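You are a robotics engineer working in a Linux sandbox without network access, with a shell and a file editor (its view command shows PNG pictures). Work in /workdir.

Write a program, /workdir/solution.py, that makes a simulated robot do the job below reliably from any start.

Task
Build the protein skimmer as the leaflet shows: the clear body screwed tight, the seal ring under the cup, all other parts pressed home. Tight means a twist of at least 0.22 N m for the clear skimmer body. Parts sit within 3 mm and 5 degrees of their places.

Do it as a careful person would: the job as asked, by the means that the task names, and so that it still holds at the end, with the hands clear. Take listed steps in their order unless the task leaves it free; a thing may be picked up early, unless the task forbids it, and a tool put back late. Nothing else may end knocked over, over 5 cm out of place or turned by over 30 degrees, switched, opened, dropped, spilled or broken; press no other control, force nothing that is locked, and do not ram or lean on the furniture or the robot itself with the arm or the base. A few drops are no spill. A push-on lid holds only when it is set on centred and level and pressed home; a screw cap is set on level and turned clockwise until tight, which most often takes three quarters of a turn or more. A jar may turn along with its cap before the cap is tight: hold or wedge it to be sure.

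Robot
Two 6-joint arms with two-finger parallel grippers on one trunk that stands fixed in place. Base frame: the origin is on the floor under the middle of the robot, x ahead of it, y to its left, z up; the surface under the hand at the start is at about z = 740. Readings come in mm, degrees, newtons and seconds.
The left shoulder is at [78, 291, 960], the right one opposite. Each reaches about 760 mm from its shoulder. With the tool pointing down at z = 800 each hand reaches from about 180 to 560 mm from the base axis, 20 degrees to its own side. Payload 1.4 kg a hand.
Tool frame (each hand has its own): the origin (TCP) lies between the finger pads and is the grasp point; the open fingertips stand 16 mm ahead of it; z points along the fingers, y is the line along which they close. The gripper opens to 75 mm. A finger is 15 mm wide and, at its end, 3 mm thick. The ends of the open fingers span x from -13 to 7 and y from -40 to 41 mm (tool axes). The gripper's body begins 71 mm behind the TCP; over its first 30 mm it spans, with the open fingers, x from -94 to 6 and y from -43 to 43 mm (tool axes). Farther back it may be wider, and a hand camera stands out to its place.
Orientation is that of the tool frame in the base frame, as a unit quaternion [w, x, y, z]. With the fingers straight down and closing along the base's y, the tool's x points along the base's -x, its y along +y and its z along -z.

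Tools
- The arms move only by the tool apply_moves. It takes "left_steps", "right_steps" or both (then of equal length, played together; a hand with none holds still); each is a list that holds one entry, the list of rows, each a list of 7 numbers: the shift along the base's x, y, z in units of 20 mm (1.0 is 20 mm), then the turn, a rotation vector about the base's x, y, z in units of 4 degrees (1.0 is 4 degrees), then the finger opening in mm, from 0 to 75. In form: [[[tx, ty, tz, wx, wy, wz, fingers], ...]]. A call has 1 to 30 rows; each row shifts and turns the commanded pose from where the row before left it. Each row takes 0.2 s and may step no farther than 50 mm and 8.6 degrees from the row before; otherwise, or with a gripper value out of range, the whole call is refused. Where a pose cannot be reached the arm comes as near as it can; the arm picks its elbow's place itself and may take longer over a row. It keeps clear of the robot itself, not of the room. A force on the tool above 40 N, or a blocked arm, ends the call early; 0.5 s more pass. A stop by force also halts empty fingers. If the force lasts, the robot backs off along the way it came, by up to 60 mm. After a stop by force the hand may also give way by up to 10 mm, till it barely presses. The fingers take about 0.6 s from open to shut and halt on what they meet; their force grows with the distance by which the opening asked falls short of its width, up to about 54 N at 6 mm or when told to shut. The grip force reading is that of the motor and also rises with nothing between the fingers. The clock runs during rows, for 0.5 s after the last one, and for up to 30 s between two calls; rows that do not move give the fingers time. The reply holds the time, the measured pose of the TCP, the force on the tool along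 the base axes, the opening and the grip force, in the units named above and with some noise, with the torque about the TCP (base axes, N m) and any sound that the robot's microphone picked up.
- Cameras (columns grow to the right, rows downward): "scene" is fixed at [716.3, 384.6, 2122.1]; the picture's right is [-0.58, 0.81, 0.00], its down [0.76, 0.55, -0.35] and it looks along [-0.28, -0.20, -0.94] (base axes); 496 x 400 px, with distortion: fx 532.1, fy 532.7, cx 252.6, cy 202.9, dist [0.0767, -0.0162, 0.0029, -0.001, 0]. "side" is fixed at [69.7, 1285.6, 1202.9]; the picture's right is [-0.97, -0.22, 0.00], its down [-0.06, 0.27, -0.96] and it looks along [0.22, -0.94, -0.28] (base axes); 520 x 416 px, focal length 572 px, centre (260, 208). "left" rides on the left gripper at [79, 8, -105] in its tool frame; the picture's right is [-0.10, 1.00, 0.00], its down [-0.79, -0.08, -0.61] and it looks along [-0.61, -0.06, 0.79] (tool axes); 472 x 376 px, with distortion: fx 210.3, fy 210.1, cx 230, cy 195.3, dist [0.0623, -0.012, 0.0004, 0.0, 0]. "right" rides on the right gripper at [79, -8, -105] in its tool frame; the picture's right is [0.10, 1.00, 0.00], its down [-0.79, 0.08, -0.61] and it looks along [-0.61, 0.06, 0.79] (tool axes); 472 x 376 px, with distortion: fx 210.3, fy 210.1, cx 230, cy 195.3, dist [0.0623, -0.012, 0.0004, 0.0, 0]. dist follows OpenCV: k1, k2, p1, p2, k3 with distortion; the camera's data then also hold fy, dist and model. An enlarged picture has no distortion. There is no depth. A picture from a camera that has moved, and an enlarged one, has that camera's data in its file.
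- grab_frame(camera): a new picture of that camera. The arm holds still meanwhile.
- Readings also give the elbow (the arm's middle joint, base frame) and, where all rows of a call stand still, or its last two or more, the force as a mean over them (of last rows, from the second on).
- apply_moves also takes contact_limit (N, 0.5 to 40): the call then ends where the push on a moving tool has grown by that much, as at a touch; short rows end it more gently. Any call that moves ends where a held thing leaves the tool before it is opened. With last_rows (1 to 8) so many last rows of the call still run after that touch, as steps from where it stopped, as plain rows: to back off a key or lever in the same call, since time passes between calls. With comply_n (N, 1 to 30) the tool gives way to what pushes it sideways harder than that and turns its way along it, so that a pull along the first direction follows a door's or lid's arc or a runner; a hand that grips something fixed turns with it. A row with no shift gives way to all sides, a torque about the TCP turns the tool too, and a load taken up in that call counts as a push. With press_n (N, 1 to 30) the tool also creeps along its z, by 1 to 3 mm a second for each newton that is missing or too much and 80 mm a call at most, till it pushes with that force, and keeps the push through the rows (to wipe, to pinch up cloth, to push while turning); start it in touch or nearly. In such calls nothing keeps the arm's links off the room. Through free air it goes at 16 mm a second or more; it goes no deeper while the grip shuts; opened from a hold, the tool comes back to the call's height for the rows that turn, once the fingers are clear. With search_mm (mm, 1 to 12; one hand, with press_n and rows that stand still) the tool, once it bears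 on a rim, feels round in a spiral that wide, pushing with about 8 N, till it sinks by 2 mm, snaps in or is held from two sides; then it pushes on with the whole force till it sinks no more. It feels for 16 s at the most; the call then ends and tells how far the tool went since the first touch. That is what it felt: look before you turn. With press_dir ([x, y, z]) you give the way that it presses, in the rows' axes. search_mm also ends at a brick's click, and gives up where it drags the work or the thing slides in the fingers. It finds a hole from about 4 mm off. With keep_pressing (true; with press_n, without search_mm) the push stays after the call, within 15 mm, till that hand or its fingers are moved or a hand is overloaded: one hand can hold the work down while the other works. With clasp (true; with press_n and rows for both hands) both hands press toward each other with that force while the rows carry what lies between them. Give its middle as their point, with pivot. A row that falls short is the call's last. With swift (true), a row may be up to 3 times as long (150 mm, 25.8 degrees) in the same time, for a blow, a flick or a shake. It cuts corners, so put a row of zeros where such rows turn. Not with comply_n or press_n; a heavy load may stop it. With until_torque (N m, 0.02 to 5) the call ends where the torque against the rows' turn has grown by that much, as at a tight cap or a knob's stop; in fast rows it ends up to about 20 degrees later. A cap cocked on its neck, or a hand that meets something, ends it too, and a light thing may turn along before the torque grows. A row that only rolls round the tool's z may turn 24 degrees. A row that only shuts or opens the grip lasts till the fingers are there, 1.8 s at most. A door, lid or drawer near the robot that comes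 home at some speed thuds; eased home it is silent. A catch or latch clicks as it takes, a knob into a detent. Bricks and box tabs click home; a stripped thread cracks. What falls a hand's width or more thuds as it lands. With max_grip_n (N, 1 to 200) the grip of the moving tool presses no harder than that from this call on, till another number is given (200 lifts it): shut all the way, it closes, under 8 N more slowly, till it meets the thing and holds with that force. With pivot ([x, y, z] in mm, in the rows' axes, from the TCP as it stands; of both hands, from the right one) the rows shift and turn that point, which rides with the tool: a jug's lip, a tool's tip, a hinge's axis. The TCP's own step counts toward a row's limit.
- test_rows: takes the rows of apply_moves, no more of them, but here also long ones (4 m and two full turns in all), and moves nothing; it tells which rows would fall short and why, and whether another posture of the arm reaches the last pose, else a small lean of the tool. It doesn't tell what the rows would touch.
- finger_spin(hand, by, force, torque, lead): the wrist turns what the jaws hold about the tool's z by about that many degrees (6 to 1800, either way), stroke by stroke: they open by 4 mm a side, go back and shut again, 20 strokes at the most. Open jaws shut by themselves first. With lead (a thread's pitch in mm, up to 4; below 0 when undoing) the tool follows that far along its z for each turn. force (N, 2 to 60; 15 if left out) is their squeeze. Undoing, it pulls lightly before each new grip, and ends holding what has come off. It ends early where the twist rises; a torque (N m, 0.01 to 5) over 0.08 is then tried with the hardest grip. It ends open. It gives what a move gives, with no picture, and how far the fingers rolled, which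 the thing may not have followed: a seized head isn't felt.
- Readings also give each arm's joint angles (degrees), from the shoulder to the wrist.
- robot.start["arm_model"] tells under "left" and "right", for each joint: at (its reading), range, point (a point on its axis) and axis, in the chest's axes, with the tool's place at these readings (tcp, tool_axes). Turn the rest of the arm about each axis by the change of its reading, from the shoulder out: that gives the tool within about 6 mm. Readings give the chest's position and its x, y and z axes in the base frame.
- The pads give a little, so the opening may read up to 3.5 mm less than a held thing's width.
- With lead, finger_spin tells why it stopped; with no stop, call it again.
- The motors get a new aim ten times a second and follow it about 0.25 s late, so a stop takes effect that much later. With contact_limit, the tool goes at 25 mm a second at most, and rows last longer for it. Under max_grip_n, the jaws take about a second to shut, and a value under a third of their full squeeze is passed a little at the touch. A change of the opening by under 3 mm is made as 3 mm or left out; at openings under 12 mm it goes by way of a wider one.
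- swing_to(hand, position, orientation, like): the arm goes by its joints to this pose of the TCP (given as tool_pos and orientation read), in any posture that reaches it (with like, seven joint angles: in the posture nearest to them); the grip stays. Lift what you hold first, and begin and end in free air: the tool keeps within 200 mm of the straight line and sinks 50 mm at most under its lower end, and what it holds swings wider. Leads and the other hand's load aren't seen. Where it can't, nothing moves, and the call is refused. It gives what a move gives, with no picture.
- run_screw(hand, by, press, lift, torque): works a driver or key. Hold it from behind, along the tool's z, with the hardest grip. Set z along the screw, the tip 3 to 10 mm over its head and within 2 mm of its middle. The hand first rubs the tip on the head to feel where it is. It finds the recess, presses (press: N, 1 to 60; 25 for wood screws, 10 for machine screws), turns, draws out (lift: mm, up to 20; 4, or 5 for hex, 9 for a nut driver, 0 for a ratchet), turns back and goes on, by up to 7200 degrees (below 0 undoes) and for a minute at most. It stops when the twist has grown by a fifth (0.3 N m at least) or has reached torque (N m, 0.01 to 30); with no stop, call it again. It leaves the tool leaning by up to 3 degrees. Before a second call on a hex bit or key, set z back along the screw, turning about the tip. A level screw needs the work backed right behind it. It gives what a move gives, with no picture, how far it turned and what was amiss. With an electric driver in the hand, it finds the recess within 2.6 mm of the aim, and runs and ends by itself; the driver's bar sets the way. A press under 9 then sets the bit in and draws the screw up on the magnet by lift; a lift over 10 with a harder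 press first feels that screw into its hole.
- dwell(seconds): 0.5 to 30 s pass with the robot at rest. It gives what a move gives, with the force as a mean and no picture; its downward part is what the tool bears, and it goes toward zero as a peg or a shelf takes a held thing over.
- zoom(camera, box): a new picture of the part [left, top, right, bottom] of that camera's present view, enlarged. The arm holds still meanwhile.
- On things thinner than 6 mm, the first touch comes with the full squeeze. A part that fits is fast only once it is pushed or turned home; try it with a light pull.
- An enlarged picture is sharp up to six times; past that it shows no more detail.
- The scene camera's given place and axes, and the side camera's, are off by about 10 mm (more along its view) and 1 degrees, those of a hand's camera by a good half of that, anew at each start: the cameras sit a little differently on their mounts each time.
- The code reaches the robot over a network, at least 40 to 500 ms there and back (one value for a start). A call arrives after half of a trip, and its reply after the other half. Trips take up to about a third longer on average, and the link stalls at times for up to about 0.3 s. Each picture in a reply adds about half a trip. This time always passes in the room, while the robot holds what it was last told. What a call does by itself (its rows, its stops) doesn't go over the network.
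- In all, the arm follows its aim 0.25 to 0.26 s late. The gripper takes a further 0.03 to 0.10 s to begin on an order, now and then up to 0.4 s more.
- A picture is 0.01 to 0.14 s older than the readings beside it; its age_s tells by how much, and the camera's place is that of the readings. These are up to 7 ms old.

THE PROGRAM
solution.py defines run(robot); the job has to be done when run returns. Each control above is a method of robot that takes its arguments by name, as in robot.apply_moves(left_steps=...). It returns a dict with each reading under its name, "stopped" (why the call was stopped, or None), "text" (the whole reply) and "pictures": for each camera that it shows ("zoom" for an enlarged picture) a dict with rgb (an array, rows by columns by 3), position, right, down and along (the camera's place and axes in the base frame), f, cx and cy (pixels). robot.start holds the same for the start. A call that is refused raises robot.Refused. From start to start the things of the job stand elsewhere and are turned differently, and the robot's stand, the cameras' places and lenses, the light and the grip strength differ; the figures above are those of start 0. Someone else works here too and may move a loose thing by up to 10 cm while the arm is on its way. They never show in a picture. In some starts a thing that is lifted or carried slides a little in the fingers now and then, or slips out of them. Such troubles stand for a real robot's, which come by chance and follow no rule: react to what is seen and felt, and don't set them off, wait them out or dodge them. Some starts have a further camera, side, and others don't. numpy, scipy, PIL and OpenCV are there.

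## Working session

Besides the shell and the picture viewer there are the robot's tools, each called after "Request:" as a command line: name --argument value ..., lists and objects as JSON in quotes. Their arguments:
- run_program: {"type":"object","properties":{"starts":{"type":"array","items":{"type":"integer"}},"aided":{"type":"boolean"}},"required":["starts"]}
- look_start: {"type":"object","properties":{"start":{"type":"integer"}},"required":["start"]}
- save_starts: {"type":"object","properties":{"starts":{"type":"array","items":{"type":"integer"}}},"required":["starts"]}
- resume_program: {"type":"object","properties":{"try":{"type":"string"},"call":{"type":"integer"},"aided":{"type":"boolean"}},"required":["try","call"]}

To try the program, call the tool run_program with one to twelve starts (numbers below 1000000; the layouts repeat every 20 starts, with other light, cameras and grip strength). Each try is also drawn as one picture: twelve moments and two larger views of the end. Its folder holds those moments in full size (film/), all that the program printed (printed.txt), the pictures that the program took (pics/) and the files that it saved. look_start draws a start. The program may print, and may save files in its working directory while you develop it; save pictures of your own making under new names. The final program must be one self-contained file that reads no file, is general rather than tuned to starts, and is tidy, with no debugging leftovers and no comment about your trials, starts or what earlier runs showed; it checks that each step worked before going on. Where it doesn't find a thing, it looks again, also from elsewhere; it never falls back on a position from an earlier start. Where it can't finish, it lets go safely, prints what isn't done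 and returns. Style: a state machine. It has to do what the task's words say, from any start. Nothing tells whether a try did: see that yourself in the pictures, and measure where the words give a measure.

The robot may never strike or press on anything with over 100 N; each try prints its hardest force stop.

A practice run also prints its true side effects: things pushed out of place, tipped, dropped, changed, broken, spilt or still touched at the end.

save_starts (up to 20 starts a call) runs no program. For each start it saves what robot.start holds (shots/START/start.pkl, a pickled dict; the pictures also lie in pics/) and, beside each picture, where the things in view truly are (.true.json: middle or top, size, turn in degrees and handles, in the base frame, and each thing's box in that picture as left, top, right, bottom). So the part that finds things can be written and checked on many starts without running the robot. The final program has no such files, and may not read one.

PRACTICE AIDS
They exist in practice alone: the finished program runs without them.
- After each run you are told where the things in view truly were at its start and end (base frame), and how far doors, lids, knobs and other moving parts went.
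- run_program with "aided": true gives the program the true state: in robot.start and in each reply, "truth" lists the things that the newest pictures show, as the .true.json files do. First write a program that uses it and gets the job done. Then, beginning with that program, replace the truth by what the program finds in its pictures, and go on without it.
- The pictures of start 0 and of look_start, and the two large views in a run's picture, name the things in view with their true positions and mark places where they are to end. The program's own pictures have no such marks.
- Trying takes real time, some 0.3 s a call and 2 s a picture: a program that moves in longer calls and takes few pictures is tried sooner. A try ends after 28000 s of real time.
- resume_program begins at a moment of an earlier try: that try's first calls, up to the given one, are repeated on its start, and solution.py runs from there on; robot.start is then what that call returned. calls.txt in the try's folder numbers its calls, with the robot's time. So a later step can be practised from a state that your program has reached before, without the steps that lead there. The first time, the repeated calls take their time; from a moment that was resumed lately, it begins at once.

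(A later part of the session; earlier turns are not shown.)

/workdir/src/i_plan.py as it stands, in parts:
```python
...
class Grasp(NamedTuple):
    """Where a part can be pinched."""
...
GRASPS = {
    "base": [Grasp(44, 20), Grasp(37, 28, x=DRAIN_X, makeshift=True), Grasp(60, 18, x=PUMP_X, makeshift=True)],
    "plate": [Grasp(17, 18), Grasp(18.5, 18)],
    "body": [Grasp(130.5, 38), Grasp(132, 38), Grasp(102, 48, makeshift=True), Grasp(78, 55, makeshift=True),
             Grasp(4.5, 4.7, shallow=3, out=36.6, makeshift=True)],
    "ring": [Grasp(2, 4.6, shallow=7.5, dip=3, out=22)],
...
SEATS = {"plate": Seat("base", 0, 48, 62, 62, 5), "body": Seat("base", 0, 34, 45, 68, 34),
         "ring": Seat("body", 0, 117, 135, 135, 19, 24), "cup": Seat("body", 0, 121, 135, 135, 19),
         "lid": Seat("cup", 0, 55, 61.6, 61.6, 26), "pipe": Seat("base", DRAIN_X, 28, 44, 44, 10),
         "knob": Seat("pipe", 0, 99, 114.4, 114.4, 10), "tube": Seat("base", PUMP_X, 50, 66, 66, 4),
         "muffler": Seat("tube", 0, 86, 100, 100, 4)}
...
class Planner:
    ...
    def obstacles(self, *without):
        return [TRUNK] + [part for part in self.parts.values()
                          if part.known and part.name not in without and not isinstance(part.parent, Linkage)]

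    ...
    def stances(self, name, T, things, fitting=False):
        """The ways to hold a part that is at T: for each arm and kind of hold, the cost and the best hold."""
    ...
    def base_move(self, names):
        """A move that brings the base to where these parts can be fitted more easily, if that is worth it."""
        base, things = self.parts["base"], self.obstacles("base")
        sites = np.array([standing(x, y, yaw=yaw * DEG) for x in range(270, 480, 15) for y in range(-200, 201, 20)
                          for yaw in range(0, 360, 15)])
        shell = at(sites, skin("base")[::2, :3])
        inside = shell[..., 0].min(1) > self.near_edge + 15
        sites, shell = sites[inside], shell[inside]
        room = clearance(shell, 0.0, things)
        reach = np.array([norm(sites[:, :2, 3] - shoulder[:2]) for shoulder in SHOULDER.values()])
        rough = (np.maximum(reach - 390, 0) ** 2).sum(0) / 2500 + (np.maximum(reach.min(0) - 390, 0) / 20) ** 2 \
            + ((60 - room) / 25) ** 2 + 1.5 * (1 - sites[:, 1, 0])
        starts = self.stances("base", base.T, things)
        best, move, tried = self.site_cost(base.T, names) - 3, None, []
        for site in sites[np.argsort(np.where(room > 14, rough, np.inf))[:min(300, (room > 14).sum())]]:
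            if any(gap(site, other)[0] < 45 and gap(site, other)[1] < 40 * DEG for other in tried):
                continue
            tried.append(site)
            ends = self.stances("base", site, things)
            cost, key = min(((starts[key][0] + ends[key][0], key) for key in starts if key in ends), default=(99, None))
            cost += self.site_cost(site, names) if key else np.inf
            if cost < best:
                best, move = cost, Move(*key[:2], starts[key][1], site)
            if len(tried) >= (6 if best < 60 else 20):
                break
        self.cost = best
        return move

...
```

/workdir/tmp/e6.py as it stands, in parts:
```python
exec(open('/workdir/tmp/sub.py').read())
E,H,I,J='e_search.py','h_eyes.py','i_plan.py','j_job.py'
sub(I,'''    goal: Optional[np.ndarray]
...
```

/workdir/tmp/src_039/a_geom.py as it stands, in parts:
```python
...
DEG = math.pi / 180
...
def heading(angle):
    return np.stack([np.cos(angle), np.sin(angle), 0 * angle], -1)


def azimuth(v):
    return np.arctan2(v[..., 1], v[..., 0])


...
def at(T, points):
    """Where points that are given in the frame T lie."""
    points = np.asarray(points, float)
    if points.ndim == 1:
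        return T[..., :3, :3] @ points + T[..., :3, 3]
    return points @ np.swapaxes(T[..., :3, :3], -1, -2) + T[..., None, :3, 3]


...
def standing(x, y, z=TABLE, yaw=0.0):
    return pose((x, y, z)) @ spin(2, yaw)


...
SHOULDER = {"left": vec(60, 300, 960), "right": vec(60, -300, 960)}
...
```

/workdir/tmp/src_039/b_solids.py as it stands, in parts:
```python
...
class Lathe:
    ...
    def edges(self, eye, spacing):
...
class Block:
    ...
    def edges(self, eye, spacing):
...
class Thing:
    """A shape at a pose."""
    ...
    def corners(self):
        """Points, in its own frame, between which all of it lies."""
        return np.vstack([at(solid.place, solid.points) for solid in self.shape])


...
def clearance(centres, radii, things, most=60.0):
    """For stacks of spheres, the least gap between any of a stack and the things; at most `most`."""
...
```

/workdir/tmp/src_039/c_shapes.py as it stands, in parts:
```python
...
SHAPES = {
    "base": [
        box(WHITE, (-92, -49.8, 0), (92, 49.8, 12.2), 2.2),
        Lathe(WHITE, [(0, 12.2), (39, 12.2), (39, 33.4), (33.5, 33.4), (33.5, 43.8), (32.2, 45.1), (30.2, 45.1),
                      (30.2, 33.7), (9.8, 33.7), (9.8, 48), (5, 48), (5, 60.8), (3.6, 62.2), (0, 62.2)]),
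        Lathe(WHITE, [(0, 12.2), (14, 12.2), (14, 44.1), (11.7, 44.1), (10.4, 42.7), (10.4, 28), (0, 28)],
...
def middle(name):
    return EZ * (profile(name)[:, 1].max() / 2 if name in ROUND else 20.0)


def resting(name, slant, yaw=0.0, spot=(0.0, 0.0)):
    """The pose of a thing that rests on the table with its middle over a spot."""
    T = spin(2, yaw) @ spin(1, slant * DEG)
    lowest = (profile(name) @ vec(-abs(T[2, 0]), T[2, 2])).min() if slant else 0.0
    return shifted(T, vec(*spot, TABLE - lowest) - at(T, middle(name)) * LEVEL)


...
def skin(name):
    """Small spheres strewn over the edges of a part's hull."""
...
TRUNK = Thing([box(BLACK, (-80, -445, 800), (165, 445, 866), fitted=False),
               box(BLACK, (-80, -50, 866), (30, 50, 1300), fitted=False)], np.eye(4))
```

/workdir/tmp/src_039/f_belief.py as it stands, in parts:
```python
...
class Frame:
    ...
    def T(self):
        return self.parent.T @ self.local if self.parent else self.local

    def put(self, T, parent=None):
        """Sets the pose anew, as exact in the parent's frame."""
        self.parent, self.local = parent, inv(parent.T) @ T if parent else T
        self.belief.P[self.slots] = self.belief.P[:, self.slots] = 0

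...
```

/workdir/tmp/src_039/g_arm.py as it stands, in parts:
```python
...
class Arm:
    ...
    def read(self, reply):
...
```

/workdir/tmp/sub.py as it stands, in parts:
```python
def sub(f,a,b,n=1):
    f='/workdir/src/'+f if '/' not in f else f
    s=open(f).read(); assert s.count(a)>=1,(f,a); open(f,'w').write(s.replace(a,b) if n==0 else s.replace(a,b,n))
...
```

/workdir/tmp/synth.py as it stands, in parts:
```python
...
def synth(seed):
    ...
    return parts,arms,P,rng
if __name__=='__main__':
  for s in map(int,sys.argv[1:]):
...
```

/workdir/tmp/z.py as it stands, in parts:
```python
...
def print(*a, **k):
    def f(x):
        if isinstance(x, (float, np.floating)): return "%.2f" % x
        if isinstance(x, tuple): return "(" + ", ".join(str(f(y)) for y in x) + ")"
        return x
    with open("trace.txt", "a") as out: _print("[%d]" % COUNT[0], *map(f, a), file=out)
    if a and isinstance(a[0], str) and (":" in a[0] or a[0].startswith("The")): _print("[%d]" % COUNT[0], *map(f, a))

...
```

```bash
cd /workdir && cat src/g_arm.py src/h_eyes.py
```

```text
# ------------------------------------------------------------------ moving an arm


class Trouble(Exception):
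    """A step did not go as it should."""


def reported_pose(reply, side):
    return pose(reply[side + "_tool_pos"], Rotation.from_quat(np.roll(reply[side + "_orientation"], -1)).as_matrix())


class Friction:
    """Learns how far each joint stays behind its command: a bias, and a band on either side of it."""
    SCATTER = vec(0.07, 0.12, 0.15, 0.13, 0.1, 0.12) * DEG

    def __init__(self):
        self.values = np.c_[np.zeros(6), vec(0.2, 0.45, 0.65, 0.5, 0.3, 0.3) * DEG]
        self.P = np.tile(np.diag([0.6, 0.2]) ** 2, (6, 1, 1)) * DEG ** 2

    def lag(self, sense):
        return self.values[:, 0] + sense * self.values[:, 1]

    def forget(self, change):
        """Bias and band change with the posture."""
        self.P += np.diag([0.3, 0.1]) ** 2 * DEG ** 2 * min(1.0, np.abs(change).max())

    def learn(self, sense, shortfall):
        H = np.c_[np.ones(6), sense]
        self.P[:, 0, 0] += (0.4 * self.SCATTER) ** 2
        PH = np.einsum("jab,jb->ja", self.P, H)
        K = PH / ((PH * H).sum(1) + self.SCATTER ** 2)[:, None]
        self.values += K * shortfall[:, None]
        self.values[:, 1] = np.maximum(self.values[:, 1], 0.1 * DEG)
        self.P -= K[:, :, None] * PH[:, None]


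class Arm:
    """One arm. It is steered joint by joint, so that friction and softness can be allowed for."""
    STIFFNESS = vec(80, 80, 80, 16, 10, 10) * 1000  # N mm for a radian
    LINK_BALLS = 11  # the last of its spheres, which fill the links

    def __init__(self, robot, belief, side):
        self.robot, self.side = robot, side
        self.sign = 1 if side == "left" else -1
        self.command = reported_pose(robot.start, side)
        self.command_known = False
        self.linkage = Linkage(belief, side, joints(side, self.command))
        self.fingers = Part(belief, "fingers")
        self.fingers.put(self.T, self.linkage)
        self.friction, self.sense = Friction(), np.zeros(6)
        self.opening, self.held, self.held_width = 75.0, None, 0.0
        self.heard = ""
        self.read(robot.start)

    @property
    def T(self):
        return self.linkage.T

    @property
    def q(self):
        return self.linkage.q

    @property
    def weight(self):
        return WEIGHTS.get(self.held.name, 0.0) if self.held else 0.0

    @property
    def overhang(self):
        """How far the fingertips, with a little to spare, stand out below the held part."""
        return max(0.0, 1 - at(inv(self.held.local), FINGER_END)[:, 2].min())

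    def read(self, reply):
        q = joints(self.side, reported_pose(reply, self.side))
        self.friction.forget(q - self.q)
        self.linkage.advance(q)
        self.width = reply[self.side + "_width"]
        self.force = np.array(reply.get(self.side + "_mean force", reply[self.side + "_ft_force"]))
        self.torque = np.array(reply[self.side + "_ft_torque"])
        self.fingers.shape = finger_shape(self.width)

    def balls(self, q, opening=None, laden=True):
        """Spheres that fill the arm, and what it holds, at some joint readings: centres and radii."""
        T, points, axes = self.linkage.chain(q)
        hand = hand_balls(round(self.width if opening is None else opening))
        if self.held and laden:
            load = skin(self.held.name)
            hand = np.vstack([hand, np.c_[at(self.held.local, load[:, :3]), load[:, 3]]])
        shoulder, elbow, knuckle, wrist = (points[..., k, :] for k in (1, 2, 3, 4))
        motor = wrist + 0.2 * (knuckle - wrist)
        links = [(shoulder + s * (elbow - shoulder), 50) for s in (0.4, 0.7, 1.0)]
        links += [(elbow + s * (knuckle - elbow), 58 - 18 * s) for s in (0.2, 0.4, 0.6, 0.8, 1.0)]
        links += [(wrist, 38), (motor + 50 * axes[..., 4, :], 35), (motor + 78 * axes[..., 4, :], 35)]
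        centres = np.concatenate([at(T, hand[:, :3]), np.stack([centre for centre, _ in links], -2)], -2)
        return centres, np.r_[hand[:, 3], [radius for _, radius in links]]

    def bulk(self, q=None):
        """The arm as a thing in the way."""
        return Thing([Balls(*self.balls(self.q if q is None else q))], np.eye(4))

    def send(self, commands, stride=45.0, **options):
        """Plays commanded joint angles as rows, each at most `stride` long."""
        poses, last = [], joints(self.side, self.command)
        for q in np.clip(commands, JOINT_LOW + 0.4 * DEG, JOINT_HIGH - 0.4 * DEG):
            for n in itertools.count(1):
                steps = forward(self.side, np.linspace(last, q, n + 1))
                distance, angle = gap(steps[:-1], steps[1:])
                if distance.max() < stride and angle.max() < min(8.0, 2 + stride / 5) * DEG:
                    break
            poses += list(steps[1:])
            last = q
        for first in range(0, len(poses), 30):
            rows = []
            for T in poses[first:first + 30]:
                twist = twist_between(self.command, T, self.command[:3, 3])
                rows.append([*(twist[:3] / 20).tolist(), *(twist[3:] / (4 * DEG)).tolist(), self.opening])
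                self.command = T
            self.follow_up(self.robot.apply_moves(**{self.side + "_steps": [rows]}, **options), options)

    def follow_up(self, reply, options):
        """Takes in the reply to a move, and raises Trouble where it ended in a way that was not asked for."""
        self.read(reply)
        self.heard += reply.get("heard", "")
        short = "out of reach" in reply["text"]
        if reply["stopped"] or short or "press_n" in options:
            self.command, self.command_known = forward(self.side, self.lead(self.q, 0)), False
        if self.held and self.width < self.held_width - 0.4 * min(self.held_width, 12):
            self.lose()
        stopped = reply["stopped"] or ""
        harmless = "search_mm" in options or "left the tool" in stopped and not self.held
        if short or stopped and not harmless:
            raise Trouble(f"the {self.side} arm was stopped: {stopped or 'out of reach'}")

    def lose(self):
        part, self.held = self.held, None
        part.forget()
        part.rest = None
        raise Trouble(f"the {part.name} has slipped out of the fingers")

    def pin_command(self):
        """Makes the commanded pose known again, by commanding it outright; if that is refused, it can wait."""
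        if not self.command_known:
            quaternion = np.roll(Rotation.from_matrix(self.command[:3, :3]).as_quat(), 1)
            with contextlib.suppress(self.robot.Refused):
                self.follow_up(self.robot.swing_to(
                    hand=self.side, position=self.command[:3, 3].tolist(), orientation=quaternion.tolist()), {})
                self.command_known = True

    def travel(self, route):
        """Goes through free air by way of some joint readings, with a short halt at each."""
        self.send([self.lead(q, 0) for q in route for _ in range(2)][:-1], 32.0 if self.held else 45.0)
        self.sense = np.zeros(6)
        self.pin_command()

    def grip(self, opening):
        self.opening = float(opening)
        self.send([joints(self.side, self.command)] * 2)
        self.pin_command()

    def yield_to(self, q, force, point):
        """How far the commands must lie beyond the joints for the tool to press on a point with a force."""
        _, points, axes = self.linkage.chain(q)
        return cross(axes, point - points) @ force / self.STIFFNESS

    def lead(self, q, sense):
        """The command that brings the joints to q, against their friction and the weight of what is held."""
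        command = q + self.friction.lag(sense)
        if self.weight:
            centre = at(self.linkage.chain(q)[0] @ self.held.local, middle(self.held.name))
            command += self.yield_to(q, self.weight * EZ, centre)
        return command

    def trace(self, poses, force=np.zeros(3), point=np.zeros(3)):
        """Takes the tool through true poses, one a row, pressing on a point with a force."""
        commands, last = [], self.q
        for q, force in zip(self.linkage.solve(np.array(poses)), np.broadcast_to(force, (len(poses), 3))):
            moves = np.abs(q - last) > 0.12 * DEG
            self.sense, last = np.where(moves, np.sign(q - last), self.sense), np.where(moves, q, last)
            commands.append(self.lead(q, self.sense) + self.yield_to(q, force, point))
        self.send(commands)

    def glide(self, goal, step):
        """Takes the tool straight to a true pose."""
        distance, angle = gap(self.T, goal)
        n = max(1, math.ceil(distance / step), math.ceil(angle / (step / 3 * DEG)))
        self.trace([blend(self.T, goal, k / n) for k in range(1, n + 1)])

    def miss(self, goal, point, onward):
        """How far the tool is off a pose at a point: across a direction, with its turn added, and along it."""
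        twist = twist_between(self.T, goal, point)
        return vec(norm(cross(twist[:3], onward)) + 0.4 * norm(twist[3:]) / DEG, abs(twist[:3] @ onward))

    def settle(self, goal, point, onward, tolerance, tries=3):
        """Eases the tool into a pose, with each joint at the edge of its friction, ready to go onward."""
        q = self.linkage.solve(goal)
        run_up = q - self.linkage.solve(shifted(goal, -4 * onward))
        self.sense = np.where(run_up < 0, -1.0, 1.0)
        run_up = self.sense * np.maximum(np.abs(run_up), 0.3 * DEG)
        unspoilt = copy.deepcopy(self.friction)
        for _ in range(tries):
            back, ahead = self.lead(q - run_up, -self.sense), self.lead(q, self.sense)
            self.send([back + s * (ahead - back) for s in (0, 0, 0.3, 0.55, 0.72, 0.85, 0.94, 1)])
            self.friction.learn(self.sense, q - self.q)
            if (self.miss(goal, point, onward) < tolerance).all():
                return
        if tries > 2 and self.miss(goal, point, onward).max() > 4.5:  # it is held up by more than friction
            self.friction = unspoilt
# ------------------------------------------------------------------ looking

SEEN, MISSING, HIDDEN = "seen", "missing", "hidden"
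CONVINCING = 0.6  # the share of its outline that a thing must show to count as found
FINEST = 0.2  # mm to a pixel; the shapes are not known any better


class Camera(Frame):
    def __init__(self, robot, belief, name, arm=None):
        self.robot, self.name, self.arm = robot, name, arm
        self.whole = View(robot.start["pictures"][name])
        self.bend = (robot.start["pictures"][name].get("dist", [0.0]))[0]
        T = arm.T @ inv(reported_pose(robot.start, name)) @ self.whole.T if arm else self.whole.T
        super().__init__(belief, T, arm and arm.linkage)
        self.loosen((4, 4, 8) if arm else (10, 10, 18), (0.6 if arm else 1.0) * DEG, T[:3, :3])

    def lens(self, T=None):
        """The whole view, for reckoning, from where the camera is or would be."""
        self.whole.T = self.T if T is None else T
        return self.whole

    def picture(self, pixels=None, least=1 / 6):
        """The whole picture, or the enlarged part of it that holds some pixels."""
        if pixels is None:
            return self.robot.grab_frame(camera=self.name)["pictures"][self.name]
        whole = self.whole
        out = (pixels - whole.centre) / whole.f
        pixels = whole.centre + whole.f * out * (1 + self.bend * np.minimum((out ** 2).sum(1, keepdims=True), 2))
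        low, high = pixels.min(0).clip(0, whole.size), pixels.max(0).clip(0, whole.size)
        size = whole.size * np.clip(((high - low) / whole.size).max(), least, 1)
        corner = ((low + high - size) / 2).clip(0, whole.size - size)
        return self.robot.zoom(camera=self.name, box=np.r_[corner, corner + size].round().astype(int).tolist())[
            "pictures"]["zoom"]

    def view(self, points=None, margin=0.0):
        """A new view: the whole one, or one of some points with a margin in mm around them."""
        if points is None:
            view = View(self.picture(), self.whole.table)
        else:
            around = self.T[:3, :2] @ np.array([(1, 1, -1, -1), (1, -1, 1, -1)]) * margin
            pixels = self.lens().project(points[:, None] + around.T).reshape(-1, 2)
            least = max(1 / 6, FINEST * self.whole.f / norm(points.mean(0) - self.T[:3, 3]))
            view = View(self.picture(pixels, least), self.whole.table)
        view.T = self.T
        return view


class Eyes:
    """Fits the things that are expected to the pictures, and hands the results to the filter."""

    def __init__(self, robot, belief, parts, arms):
        self.belief, self.parts, self.arms = belief, parts, arms
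        self.demand = CONVINCING
        self.cameras = {name: Camera(robot, belief, name, arms.get(name)) for name in robot.start["pictures"]}

    def scenery(self, eye, without=()):
        """All that may hide something from an eye."""
        things = [part for part in self.parts.values() if part.known] + [TRUNK]
        for arm in self.arms.values():
            centres, radii = arm.balls(arm.q, laden=False)
            outer = (radii > 12.6) & (norm(centres - eye) > radii + 45)
            things += [arm.fingers, Thing([Balls(centres[outer], radii[outer])], np.eye(4))]
        return [thing for thing in things if thing not in without]

    def sight(self, view, camera, part, group=None, least=0.0):
        """Looks for a part where it should be in a view; or for a group of parts that shares its error."""
        view.T = camera.T
        others = self.scenery(view.origin, group or [part])
        thing = Thing(part.shape, part.T) if group is None else merged(group)
        outline = Outline(view, thing, [thing] + others)
        if len(outline) < 14:
            return HIDDEN
        pivot = outline.points().mean(0)
        H, S = part.doubt(camera, pivot)
        pixel = norm(pivot - view.origin) / view.f
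        across = 0.12 + 0.25 * pixel + (3.0 if group else 0.0)
        along = across + 0.004 * norm(pivot - view.origin)
        noise = spreads((across, across, along), 0.3 * DEG, turn_onto(EZ, unit(pivot - view.origin)))
        S = S + noise @ noise.T
        best = None
        for fit in attempts(view, thing, others, outline, np.linalg.cholesky(S), pivot):
            if best is None or fit.support - fit.surprise / 200 > best.support - best.surprise / 200:
                best = fit
            if best.support > 0.7 and best.surprise < 20:
                break
        vague = np.trace(S[:3, :3]) > 8.0 ** 2  # the wider the search, the better a chance likeness
        if best.support < max(least, 0.42 if vague else 0.33) or best.surprise > 40:
            return MISSING if len(outline) > 30 else HIDDEN
        self.belief.learn(H, S, best.twist, best.covariance)
        return SEEN

    def look(self, name, parts, points=None, margin=15.0):
        """Takes a picture of some points, or else of some parts, and looks for the parts in it in turn."""
        camera = self.cameras[name]
        if points is None:
            points = np.vstack([at(part.T, part.corners()) for part in parts])
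        view = camera.view(points, margin)
        return {part.name: self.sight(view, camera, part) for part in parts}

    def examine(self, name, part, credit=0.0):
        """Like a look at one part, but harder to satisfy, unless other signs speak for it."""
        camera = self.cameras[name]
        return self.sight(camera.view(at(part.T, part.corners()), 15.0), camera, part, least=self.demand - credit)

    def glance(self, name, lost=False):
        """Looks for everything in a whole picture; first for all of it together if the camera's pose is `lost`."""
        camera = self.cameras[name]
        view = camera.view()
        parts = [part for part in self.parts.values() if part.known and part.name != "leaflet"]
        loose = [part for part in parts if not part.parent]
        if lost and not (loose and self.sight(view, camera, loose[0], loose) == SEEN):
            return {}
        parts.sort(key=lambda part: norm(part.middle - view.origin) / np.ptp(part.corners(), axis=0).max())
        return {part.name: self.sight(view, camera, part) for part in parts}

    def likeliest(self, name, part, poses):
        """Which of some poses of a part suits a camera's picture best; the first has the benefit of the doubt."""
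        view = self.cameras[name].view(at(np.array(poses), part.corners()).reshape(-1, 3), 8.0)
        others = self.scenery(view.origin, [part])
        supports = np.array([Fit(view, Thing(part.shape, T), others, spreads(1.5, 3 * DEG), T[:3, 3],
                                 reaches=(12, 6, 3)).support for T in poses])
        supports[0] += 0.15
        return poses[supports.argmax()]

    def overview(self, name):
        """A view of the whole work area by a fixed camera, stitched from enlarged pictures."""
        camera = self.cameras[name]
        lens = camera.lens()
        area = np.stack(np.meshgrid(np.arange(150.0, 900, 40), np.arange(-740.0, 750, 40), [TABLE]), -1).reshape(-1, 3)
        pixels = lens.project(area)
        pixels = pixels[lens.shows(pixels)]
        across = math.ceil(norm(lens.origin - vec(450, 0, TABLE)) / lens.f / 1.2)
        size = lens.size / across
        tiles = [camera.picture(np.array([cell * size - 4, (cell + 1) * size + 4]))
                 for cell in np.unique(pixels // size, axis=0)]
        view = View(stitched(camera.picture(), tiles))
        view.T = camera.T
        return view

    def finds_on(self, name, part, parent, place):
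        """Whether a camera sees a part at a place on another."""
        if parent.known:
            part.put(parent.T @ pose(place), parent)
            part.loosen((2, 2, 1), 2 * DEG)
            part.found = True
            if self.examine(name, part) == SEEN:
                return True
            part.forget()
        return False

    def finds_on_table(self, name, part, search):
        """Searches a camera's view for a part that rests on the table, and makes sure by a closer look."""
        camera = self.cameras[name]
        search.view.T = camera.T
        for score, T in search.find(part.name, self.scenery(camera.T[:3, 3]), part.odds())[:3]:
            part.stand(T, 60, 20 * DEG)
            part.pin(part.T, part.middle, (2, 2, 25), 2 * DEG, camera.T[:3, :3], camera)
            if self.examine(name, part, score - 0.3) == SEEN:
                return True
            part.forget()
        return False


def merged(things):
    """Several things as one."""
    shape = []
    for thing in things:
        for solid in map(copy.copy, thing.shape):
            solid.place = thing.T @ solid.place
            shape.append(solid)
    return Thing(shape, np.eye(4))
```

```bash
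cd /workdir && export OMP_NUM_THREADS=1 && cat tmp/plan.py && cat > tmp/f1.py <<'E'
src=open('/workdir/tmp/synth.py').read(); exec(src[:src.index("if __name__=='__main__'")])
for s in map(int,sys.argv[1:]):
    parts,arms,P,rng=synth(s)
    print(s,P.near_edge,{n:(p.middle[:2].round().astype(int).tolist(), int(azimuth(p.T[:3,2] if p.slant>45 else p.T[:3,0])/DEG)) for n,p in parts.items() if p.known})
for f,e in L:
    print(int(e),{n:(at(f[n],middle(n))[:2].round().astype(int).tolist()) for n in ('base','body','lid','cup','holder')}, int(azimuth(f['body'][:3,2])/DEG))
E
python3 tmp/f1.py 4 67; grep FAIL tmp/s0.txt; wc -l tmp/s0.txt
```

```text
exec(open('/workdir/exp/dev.py').read())
class R: pass
def setup(s):
    robot=R(); robot.start=pickle.load(open(f'shots/{s}/start.pkl','rb'))
    B=Belief(); parts={n:Part(B,n) for n in SHAPES}; arms={h:Arm(robot,B,h) for h in SHOULDER}
    f=f'tmp/lay{s}.pkl'
    if not os.path.exists(f):
        v=View(pickle.load(open(f'tmp/mos{s}.pkl','rb'))); S=Search(v); W=[]; found={}
        for n in ('leaflet','base','holder','body','muffler','lid','plate','knob','cup','pipe'):
            r=S.find(n,W); found[n]=r[0][1] if r and r[0][0]>.3 else true_things(survey_truth(s).values())[n].T; W.append(Thing(SHAPES[n],found[n]))
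        pass
        pickle.dump((found,S.near_edge()),open(f,'wb'))
    found,edge=pickle.load(open(f,'rb'))
    for n,T in found.items():
        if n in('ring','tube'): parts[n].put(T); parts[n].found=True
        else: parts[n].stand(T,1,DEG)
    P=Planner(parts,arms); P.near_edge=edge
    for a in arms.values(): a.linkage.advance(joints(a.side,tool_pose((150,520*a.sign,1020),-15*a.sign*DEG,22*DEG)))
    return parts,arms,P
def desc(m,part):
    T=part.T@m.hold; return '%s%d%s'%(m.side[0].upper(),round(angle_between(-m.hold[:3,2],EZ)/DEG),'m%d'%m.grasp.height if m.grasp.makeshift else '')
if __name__=='__main__':
  for s in map(int,sys.argv[1:]):
    parts,arms,P=setup(s); t0=time.time(); names=list(SEATS)
    m=P.base_move(names); out=['edge %d cost %.0f'%(P.near_edge,P.cost)]
    if m: out.append(desc(m,parts['base'])+'->(%d,%d,%d)'%(*m.goal[:2,3],azimuth(m.goal[:3,0])/DEG)); parts['base'].put(m.goal)
    out.append('%.0fs'%(time.time()-t0))
    for n in names:
        o=n+':'
        for k in range(5):
            try: m=P.next_move(n)
            except Trouble as e: o+='FAIL'; break
            if k==0: o+='[%.0f]'%P.cost
            o+=desc(m,parts[n])+('>' if m.goal is not None else '')
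            if m.goal is None: break
            parts[n].put(m.goal)
        parts[n].put(home_pose(n,parts['base'].T)); out.append(o)
    print(s,'%.0fs'%(time.time()-t0),*out,flush=True)
4 316.0 {'base': ([558, 26], -141), 'holder': ([465, -250], -110), 'leaflet': ([853, 55], -80), 'plate': ([428, 129], -20), 'body': ([506, 213], 171), 'ring': ([476, -222], -110), 'cup': ([487, -441], -5), 'lid': ([408, -29], 63), 'pipe': ([541, 329], 177), 'knob': ([621, 176], 125), 'tube': ([447, -298], -110), 'muffler': ([383, -430], -21)}
67 256.0 {'base': ([459, 60], -144), 'holder': ([592, -223], -98), 'leaflet': ([801, -81], -74), 'plate': ([518, 236], 60), 'body': ([693, 386], 4), 'ring': ([596, -194], -98), 'cup': ([401, -487], -11), 'lid': ([340, -323], 35), 'pipe': ([381, 357], 134), 'knob': ([512, 321], 54), 'tube': ([585, -275], -98), 'muffler': ([347, -240], 44)}
144 {'base': [295, 15], 'body': [427, 302], 'lid': [518, -16], 'cup': [473, -256], 'holder': [272, -236]} 152
248 {'base': [381, -2], 'body': [410, 191], 'lid': [324, -405], 'cup': [378, -505], 'holder': [424, -233]} -120
184 {'base': [296, 24], 'body': [512, 65], 'lid': [234, -298], 'cup': [313, -276], 'holder': [523, -214]} -9
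228 {'base': [444, 117], 'body': [620, 317], 'lid': [500, -79], 'cup': [440, -360], 'holder': [497, -213]} 117
316 {'base': [444, -98], 'body': [507, 139], 'lid': [626, -21], 'cup': [617, -561], 'holder': [579, -296]} -145
188 {'base': [454, 137], 'body': [290, 296], 'lid': [372, -24], 'cup': [338, -441], 'holder': [452, -182]} 36
212 {'base': [354, 22], 'body': [339, 245], 'lid': [281, -303], 'cup': [489, -265], 'holder': [535, -82]} -17
256 {'base': [539, -65], 'body': [514, 199], 'lid': [336, 12], 'cup': [346, -476], 'holder': [463, -274]} -61
188 {'base': [434, 15], 'body': [604, 399], 'lid': [294, 56], 'cup': [566, -489], 'holder': [359, -283]} -142
160 {'base': [338, -25], 'body': [521, 254], 'lid': [507, -185], 'cup': [375, -438], 'holder': [343, -241]} 50
156 {'base': [396, -59], 'body': [251, 482], 'lid': [211, -361], 'cup': [426, -492], 'holder': [312, -265]} 107
248 {'base': [451, 70], 'body': [409, 261], 'lid': [650, -311], 'cup': [364, -126], 'holder': [482, -127]} -127
264 {'base': [584, 87], 'body': [558, 355], 'lid': [475, -215], 'cup': [532, -356], 'holder': [414, -79]} 70
240 {'base': [500, 45], 'body': [428, 193], 'lid': [477, -454], 'cup': [569, -389], 'holder': [402, -282]} -83
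216 {'base': [344, -73], 'body': [554, 345], 'lid': [552, -238], 'cup': [321, -411], 'holder': [450, -307]} -113
276 {'base': [421, -96], 'body': [572, 46], 'lid': [389, -401], 'cup': [525, -306], 'holder': [632, -267]} -154
196 {'base': [311, 125], 'body': [481, -57], 'lid': [454, -206], 'cup': [372, -607], 'holder': [329, -326]} -155
204 {'base': [422, 47], 'body': [309, 311], 'lid': [279, -169], 'cup': [378, -456], 'holder': [563, -253]} -163
300 {'base': [507, 15], 'body': [430, 298], 'lid': [368, -50], 'cup': [473, -363], 'holder': [550, -222]} 106
300 {'base': [521, 119], 'body': [662, 531], 'lid': [357, 176], 'cup': [423, -327], 'holder': [613, -116]} 57
4 edge 316 cost 86 L20m37->(405,-60,75) plate:L0 body:L60>R0 ring:R10 cup:R10 lid:FAIL pipe:L20 knob:L30 tube:R0 muffler:R70>R40
67 edge 256 cost 75 L0->(330,-40,90) plate:L0 body:FAIL ring:R20 cup:R10 lid:R20 pipe:L10 knob:L0 tube:R20 muffler:R90>R40
81 tmp/s0.txt
```

```bash
cd /workdir && export OMP_NUM_THREADS=1 && cat src/c_shapes.py && grep -n "def clearance" -A22 src/b_solids.py && cat > tmp/f2.py <<'E'
src=open('/workdir/tmp/synth.py').read(); exec(src[:src.index("if __name__=='__main__'")])
parts,arms,P,rng=synth(4)
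site=standing(405,-60,yaw=75*DEG)
print(len(skin('base')), clearance(at(site,skin('base')[::2,:3]),0.,[parts['lid']]), clearance(at(site,skin('base')[:,:3]),0.,[parts['lid']]))
m=P.base_move(list(SEATS)); print(m.goal[:3,3],azimuth(m.goal[:3,0])/DEG)
E
python3 tmp/f2.py
```

```text
# ------------------------------------------------------------------ the parts
# Each round part has its origin in the middle of the end that goes down, and z along its axis.

PUMP_X, DRAIN_X = -66.1, 68.1
IN_HOLDER = {"ring": (-30, 0, 19), "tube": (52, 0, 10)}

SHAPES = {
    "base": [
        box(WHITE, (-92, -49.8, 0), (92, 49.8, 12.2), 2.2),
        Lathe(WHITE, [(0, 12.2), (39, 12.2), (39, 33.4), (33.5, 33.4), (33.5, 43.8), (32.2, 45.1), (30.2, 45.1),
                      (30.2, 33.7), (9.8, 33.7), (9.8, 48), (5, 48), (5, 60.8), (3.6, 62.2), (0, 62.2)]),
        Lathe(WHITE, [(0, 12.2), (14, 12.2), (14, 44.1), (11.7, 44.1), (10.4, 42.7), (10.4, 28), (0, 28)],
              pose((DRAIN_X, 0, 0))),
        Lathe(WHITE, [(0, 34), (10, 34), (10, 55), (0, 55)], pose((0, 0, 23)) @ spin(1, 90 * DEG), fitted=False),
        box(BLACK, (-90, -24.9, 12), (-42.2, 24.9, 50.1), 4.4),
        Lathe(GREY, [(0, 50.2), (9, 50.2), (9, 66), (5.45, 66), (4.25, 64.7), (4.25, 51), (0, 51)],
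              pose((PUMP_X, 0, 0)))],
    "holder": [
        box(WOOD, (-75, -38, 0), (75, 38, 10)),
        box(WOOD, (-63, 9, 10), (3, 14.5, 19), fitted=False),
        box(WOOD, (-63, -14.5, 10), (3, -9, 19), fitted=False),
        Lathe(WOOD, [(5.3, 10), (11.7, 10), (11.7, 28), (5.3, 28)], pose(IN_HOLDER["tube"] * LEVEL))],
    "leaflet": [
        Block(WHITE, [(x, y, z) for x in (-210, 210) for y, z in ((-96.3, 0), (-96.3, 2), (52, 266), (54, 265))]),
        box(WHITE, (-210, -94, 0), (210, 97.5, 2))],
    "plate": [Lathe(RED, [(5.3, 0), (27, 0), (28, 1.2), (28, 4), (9, 4), (9, 20), (5.3, 20)])],
    "body": [
        Lathe(WHITE, [(34.3, 0), (39, 0), (39, 12.7), (34.3, 12.7)]),
        Lathe(WHITE, [(19, 112), (24.5, 112), (24.5, 117), (19, 117)]),
        Lathe(CLEAR, [(0, 12.7), (37.3, 12.7), (37.3, 42), (19.1, 100), (18.3, 112), (18.3, 135), (0, 135)])],
    "ring": [Lathe(BLACK, [(22 + 2.1 * math.sin(a), 2 - 2.1 * math.cos(a))
                           for a in np.arange(22.5, 360, 45) * DEG])],
    "cup": [
        Lathe(RED, [(18.6, 0), (24.1, 0), (24.1, 14.5), (18.6, 14.5)]),
        Lathe(MILKY, [(0, 14.5), (29.5, 14.5), (29.5, 61.6), (26.45, 61.6), (26.45, 17.5), (0, 17.5)])],
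    "lid": [Lathe(RED, [(0, 0), (25.6, 0), (25.6, 6.6), (29.5, 6.6), (29.5, 9.3), (6.5, 9.3), (6.5, 26), (0, 26)])],
    "pipe": [
        Lathe(GREY, [(7.5, 0), (10, 0), (10, 115), (7.5, 115)]),
        Lathe(BLACK, [(0, 0), (7.5, 0), (7.5, 115), (0, 115)], fitted=False)],
    "knob": [Lathe(RED, [(10.3, 0.6), (14, 0.6), (14, 25.3), (12.5, 26.8), (0, 26.8), (0, 16), (10.3, 16)])],
    "tube": [Lathe(BLUE, [(2, 0), (3.9, 0), (3.9, 100), (2, 100)])],
    "muffler": [
        Lathe(WHITE, [(4.3, 14), (4.3, 1.2), (5.5, 0), (11.5, 0), (13, 1.5), (13, 38.1), (0, 38.1), (0, 14)]),
        Lathe(BLACK, [(0, 38.1), (13, 38.1), (13, 40.6), (11.6, 42), (0, 42)])],
}

# The slants of the axis, in degrees from upright, at which a thing can rest on the table; the usual one first.
RESTS = {"base": (0,), "holder": (0,), "leaflet": (0,), "plate": (0, 140, 180), "body": (99.7, 0), "ring": (0,),
         "cup": (0, 95, 180), "lid": (0, 144, 180), "pipe": (0, 90), "knob": (0, 90, 180), "tube": (90,),
         "muffler": (90, 0, 180)}
WEIGHTS = {"base": 6.5, "body": 1.7}  # N; the other parts hardly weigh an arm down
ROUND = [name for name, shape in SHAPES.items() if all(isinstance(solid, Lathe) for solid in shape)]


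def profile(name):
    return np.vstack([solid.a for solid in SHAPES[name]])


def middle(name):
    return EZ * (profile(name)[:, 1].max() / 2 if name in ROUND else 20.0)


def resting(name, slant, yaw=0.0, spot=(0.0, 0.0)):
    """The pose of a thing that rests on the table with its middle over a spot."""
    T = spin(2, yaw) @ spin(1, slant * DEG)
    lowest = (profile(name) @ vec(-abs(T[2, 0]), T[2, 2])).min() if slant else 0.0
    return shifted(T, vec(*spot, TABLE - lowest) - at(T, middle(name)) * LEVEL)


FINGER_END = [(-5, 0, 18.5), (7, 0, 18.5)]  # its corners in the tool's frame, as they touch things


def finger_shape(opening):
    shape = [box(FINGER, (-94, -48, -101), (6, 48, -66), fitted=False)]
    for sign in (1, -1):
        tip, knee, root, rail = ([(x, sign * (opening / 2 + y), z) for x in xs for y in ys] for z, xs, ys in (
            (16, (-5.2, 6.7), (-0.4, 2.3)), (-9, (-26.5, 6.3), (0.05, 7)),
            (-50, (-66.5, 6.5), (3.5, 23.8)), (-68, (-100, 6.5), (3.5, 24.5))))
        shape += [Block(FINGER, tip + knee, rounded=True), Block(FINGER, knee + root, rounded=True),
                  Block(FINGER, root + rail, fitted=False)]
    return shape


@functools.cache
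def hand_balls(opening):
    """Spheres (x, y, z, radius) in the tool's frame that fill the fingers, the gripper and the camera."""
    balls = [(x, y, -83, 17) for x in (-88, -62, -36, -10) for y in (-30, 0, 30)]
    balls += [(-44, 0, z, 32) for z in (-115, -145, -175, -190)]
    balls += [(x, 0, -127, 13) for x in (0, 22, 44, 66)] + [(88, 0, -122, 27)]
    for z, flare, thick in ((17.1, -6, 2.8), (13, -8, 3.2), (8, -12, 4), (0, -19, 5.3), (-9, -26.5, 7), (-19, -36, 11),
                            (-32, -49, 16.5), (-47, -64, 23), (-62, -92, 25)):
        r = thick / 2
        across = np.linspace(flare + r, 6.6 - r, 2 + int((6.6 - flare - thick) / max(7.0, thick)))
        balls += [(x, sign * (opening / 2 + r), z, r) for x in across for sign in (1, -1)]
    return np.array(balls + [(-102, sign * (opening / 2 + 14), -63, 6.5) for sign in (1, -1)])


@functools.cache
def skin(name):
    """Small spheres strewn over the edges of a part's hull."""
    points = Thing(SHAPES[name], None).corners()
    ends = points[ConvexHull(points).simplices]
    strewn = np.vstack([ends + s * (np.roll(ends, 1, 1) - ends) for s in np.arange(0, 1, 0.1)]).reshape(-1, 3)
    strewn = strewn[np.unique(np.round(strewn / 11), axis=0, return_index=True)[1]]
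    return np.c_[strewn, np.full(len(strewn), 2.0)]


TRUNK = Thing([box(BLACK, (-80, -445, 800), (165, 445, 866), fitted=False),
               box(BLACK, (-80, -50, 866), (30, 50, 1300), fitted=False)], np.eye(4))
191:def clearance(centres, radii, things, most=60.0):
192-    """For stacks of spheres, the least gap between any of a stack and the things; at most `most`."""
193-    flat, radii = centres.reshape(-1, 3), np.broadcast_to(radii, centres.shape[:-1]).ravel()
194-    gaps, squares = np.full(len(flat), float(most)), norm(flat) ** 2
195-    for thing in things:
196-        for solid in thing.shape:
197-            T = thing.T @ solid.place
198-            centre = at(T, solid.middle)
199-            near = np.flatnonzero(squares - flat @ (2 * centre) + centre @ centre < (radii + solid.bound + most) ** 2)
200-            if len(near):
201-                gaps[near] = np.minimum(gaps[near], solid.distance(at(inv(T), flat[near])) - radii[near])
202-    return gaps.reshape(centres.shape[:-1]).min(-1)
313 15.719493900633468 -3.552713678800501e-15
[405. -60. 740.] 75.0
```

```bash
cd /workdir && export OMP_NUM_THREADS=1 && pkill -f tmp/synth.py; cp tmp/s0.txt tmp/s0_old.txt; cat > /tmp/e.py <<'E'
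exec(open('/workdir/tmp/sub.py').read())
sub('c_shapes.py','''def skin(name):
    """Small spheres strewn over the edges of a part's hull."""
    points = Thing(SHAPES[name], None).corners()
    ends = points[ConvexHull(points).simplices]
    strewn = np.vstack([ends + s * (np.roll(ends, 1, 1) - ends) for s in np.arange(0, 1, 0.1)]).reshape(-1, 3)
    strewn = strewn[np.unique(np.round(strewn / 11), axis=0, return_index=True)[1]]
''','''def skin(name, spacing=11):
    """Small spheres strewn over a part's hull; its corners have the first claim, and then its edges."""
    points = Thing(SHAPES[name], None).corners()
    shares = sorted(((a, b, 10 - a - b) for a in range(11) for b in range(11 - a)), key=np.count_nonzero)
    strewn = np.einsum("sk,tkx->stx", shares, points[ConvexHull(points).simplices]).reshape(-1, 3) / 10
    strewn = strewn[np.unique(np.round(strewn / spacing), axis=0, return_index=True)[1]]
''')
sub('i_plan.py','skin("base")[::2, :3]','skin("base", 20)[:, :3]')
sub('i_plan.py','''"body": [Grasp(130.5, 38), Grasp(132, 38), Grasp(102, 48, makeshift=True), Grasp(78, 55, makeshift=True),
             Grasp(4.5''','''"body": [Grasp(130.5, 38), Grasp(132, 38), Grasp(102, 48, shallow=-3, makeshift=True),
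             Grasp(78, 55, shallow=-3, makeshift=True), Grasp(4.5''')
E
python3 /tmp/e.py; cat exp/dev.py | head -12; cat > tmp/f2.py <<'E'
src=open('/workdir/tmp/synth.py').read(); exec(src[:src.index("if __name__=='__main__'")])
print({n:len(skin(n)) for n in SHAPES}, len(skin('base',20)))
parts,arms,P,rng=synth(67)
parts['base'].put(standing(330,-40,yaw=90*DEG))
things=P.obstacles('body')
st=P.stances('body',parts['body'].T,things)
print([(k[0],k[1].height,int(k[2]),int(k[3]),round(v[0],1)) for k,v in st.items()])
for dist in (560,590,620,650,680):
  row=[]
  for az in range(0,181,20):
    T=resting('body',99.7,(9+az)*DEG,SHOULDER['left'][:2]+dist*heading(9*DEG)[:2])
    st=P.stances('body',T,[TRUNK]); row.append('%d:%s'%(az,','.join(sorted({'%d'%k[1].height for k in st}))))
  print(dist,*row)
E
python3 tmp/f2.py
```

```text
# offline helpers
import glob, os, json, pickle, time, sys
def tool_axes(f,l): return tool_pose((0,0,0),f,l)[:3,:3]
for _f in sorted(glob.glob('/workdir/src/[a-y]_*.py')): exec(compile(open(_f).read(),_f,'exec'))
exec(open('/workdir/exp/common.py').read())
def draw(view,things,world=None,scale=2,crop=None):
    world=things if world is None else world
    im=cv2.resize(np.clip(view.rgb*(150/view.table.max()),0,255).astype(np.uint8),None,fx=scale,fy=scale,interpolation=cv2.INTER_CUBIC)
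    for t in things:
        o=Outline(view,t,world,spacing=4)
        for p,tr in zip(o.pixels(),o.trust):
            cv2.circle(im,(int(((p[0]+.5)*scale-.5)*16),int(((p[1]+.5)*scale-.5)*16)),14,(0,255,0) if tr==1 else (255,255,0),-1,cv2.LINE_AA,4)
{'base': 466, 'holder': 200, 'leaflet': 402, 'plate': 62, 'body': 326, 'ring': 21, 'cup': 186, 'lid': 74, 'pipe': 90, 'knob': 26, 'tube': 10, 'muffler': 42} 150
[]
560 0:102,78 20:102,78 40:102,130,132,4,78 60:102,130,132,4,78 80:102,130,132,78 100:102,130,132,78 120:102,130,132,78 140:102,130,132,78 160:102,130,132,78 180:102,130,132,78
590 0:102,78 20:102,4,78 40:102,130,132,4,78 60:102,130,132,4,78 80:102,130,132,78 100:102,130,132,78 120:102,130,132,78 140:102,130,132,78 160:102,130,132,78 180:102,130,132,78
620 0:102 20:102,4,78 40:102,4,78 60:102,130,132,4,78 80:102,130,132,78 100:102,130,132,78 120:102,130,132,78 140:102,130,132,78 160:102,130,132,78 180:102,130,132,78
650 0:4 20:102,4 40:102,4,78 60:102,4,78 80:102,130,132,78 100:102,130,132,78 120:102,130,132,78 140:102,130,132,78 160:102,130,132,78 180:102,130,132,78
680 0:4 20:4 40:4 60: 80: 100: 120:102,130,132,78 140:102,130,132,78 160:102,130,132,78 180:102,130,132
```

```bash
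cd /workdir && export OMP_NUM_THREADS=1 && cat > tmp/f2.py <<'E'
src=open('/workdir/tmp/synth.py').read(); exec(src[:src.index("if __name__=='__main__'")])
G=GRASPS['body']; mk=lambda h,w,s:Grasp(h,w,shallow=s,makeshift=True)
opts={'old':[mk(102,48,0),mk(78,55,0)],'deep':[mk(102,48,-3),mk(78,55,-3)],'deep+':[mk(102,48,-3),mk(78,55,-3),mk(114.5,49,0)],'deep90':[mk(96,48,-3),mk(70,58,-3)]}
parts,arms,P,rng=synth(67)
for name,o in opts.items():
  GRASPS['body']=G[:2]+o+G[-1:]
  print(name)
  for dist in (580,600,620,640,660):
    row=[]
    for az in range(-80,81,10):
      T=resting('body',99.7,(9+az)*DEG,SHOULDER['left'][:2]+dist*heading(9*DEG)[:2])
      st=P.stances('body',T,[TRUNK]); row.append('%2d'%len(st))
    print(dist,*row)
E
timeout 550 python3 tmp/f2.py
```

```text
old
580 32 21 18 16 13  8  8  4  3  4  7  9 13 16 18 21 32
600 29 19 16 13 10  8  6  3  2  3  6  8 10 13 16 19 29
620 24 16 13 10  8  6  6  4  1  4  6  6  8 10 15 17 24
640 20 12 10  8  8  5  4  4  2  4  4  5  8  8 11 12 19
660  8  8  7  7  6  4  4  2  2  2  4  4  6  7  7  8  8
deep
580 30 21 17 15 12  8  7  4  3  4  6  9 12 15 17 21 31
600 28 18 15 12  9  7  6  3  2  3  6  7  9 12 15 19 28
620 21 14 11  9  7  6  5  4  1  4  5  6  7  9 13 15 21
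640 15  9  8  7  6  4  4  3  2  3  4  4  6  7  9  9 15
660  0  3  4  5  5  3  2  2  2  2  2  3  5  5  4  3  0
deep+
580 42 30 23 19 15 11  9  6  4  6  8 12 15 19 23 30 43
600 39 26 20 15 12  9  8  4  3  4  8  9 12 15 20 27 39
620 31 21 15 12  9  8  6  5  2  5  6  8  9 12 17 22 31
640 22 14 11  9  8  5  5  3  2  3  5  5  7  9 12 14 22
660  0  4  5  6  6  3  2  2  2  2  2  3  6  6  5  4  0
deep90
580 27 18 15 13 10  6  5  2  2  2  4  7 10 13 15 19 26
600 24 16 13 10  7  5  4  2  1  2  4  5  7 10 13 16 24
620 18 13  9  7  6  4  4  3  1  3  4  4  6  7 10 13 18
640 13  8  7  5  5  4  3  3  2  3  3  4  5  5  7  7 13
660  0  2  3  5  4  3  3  2  2  2  3  3  4  5  3  2  0
```

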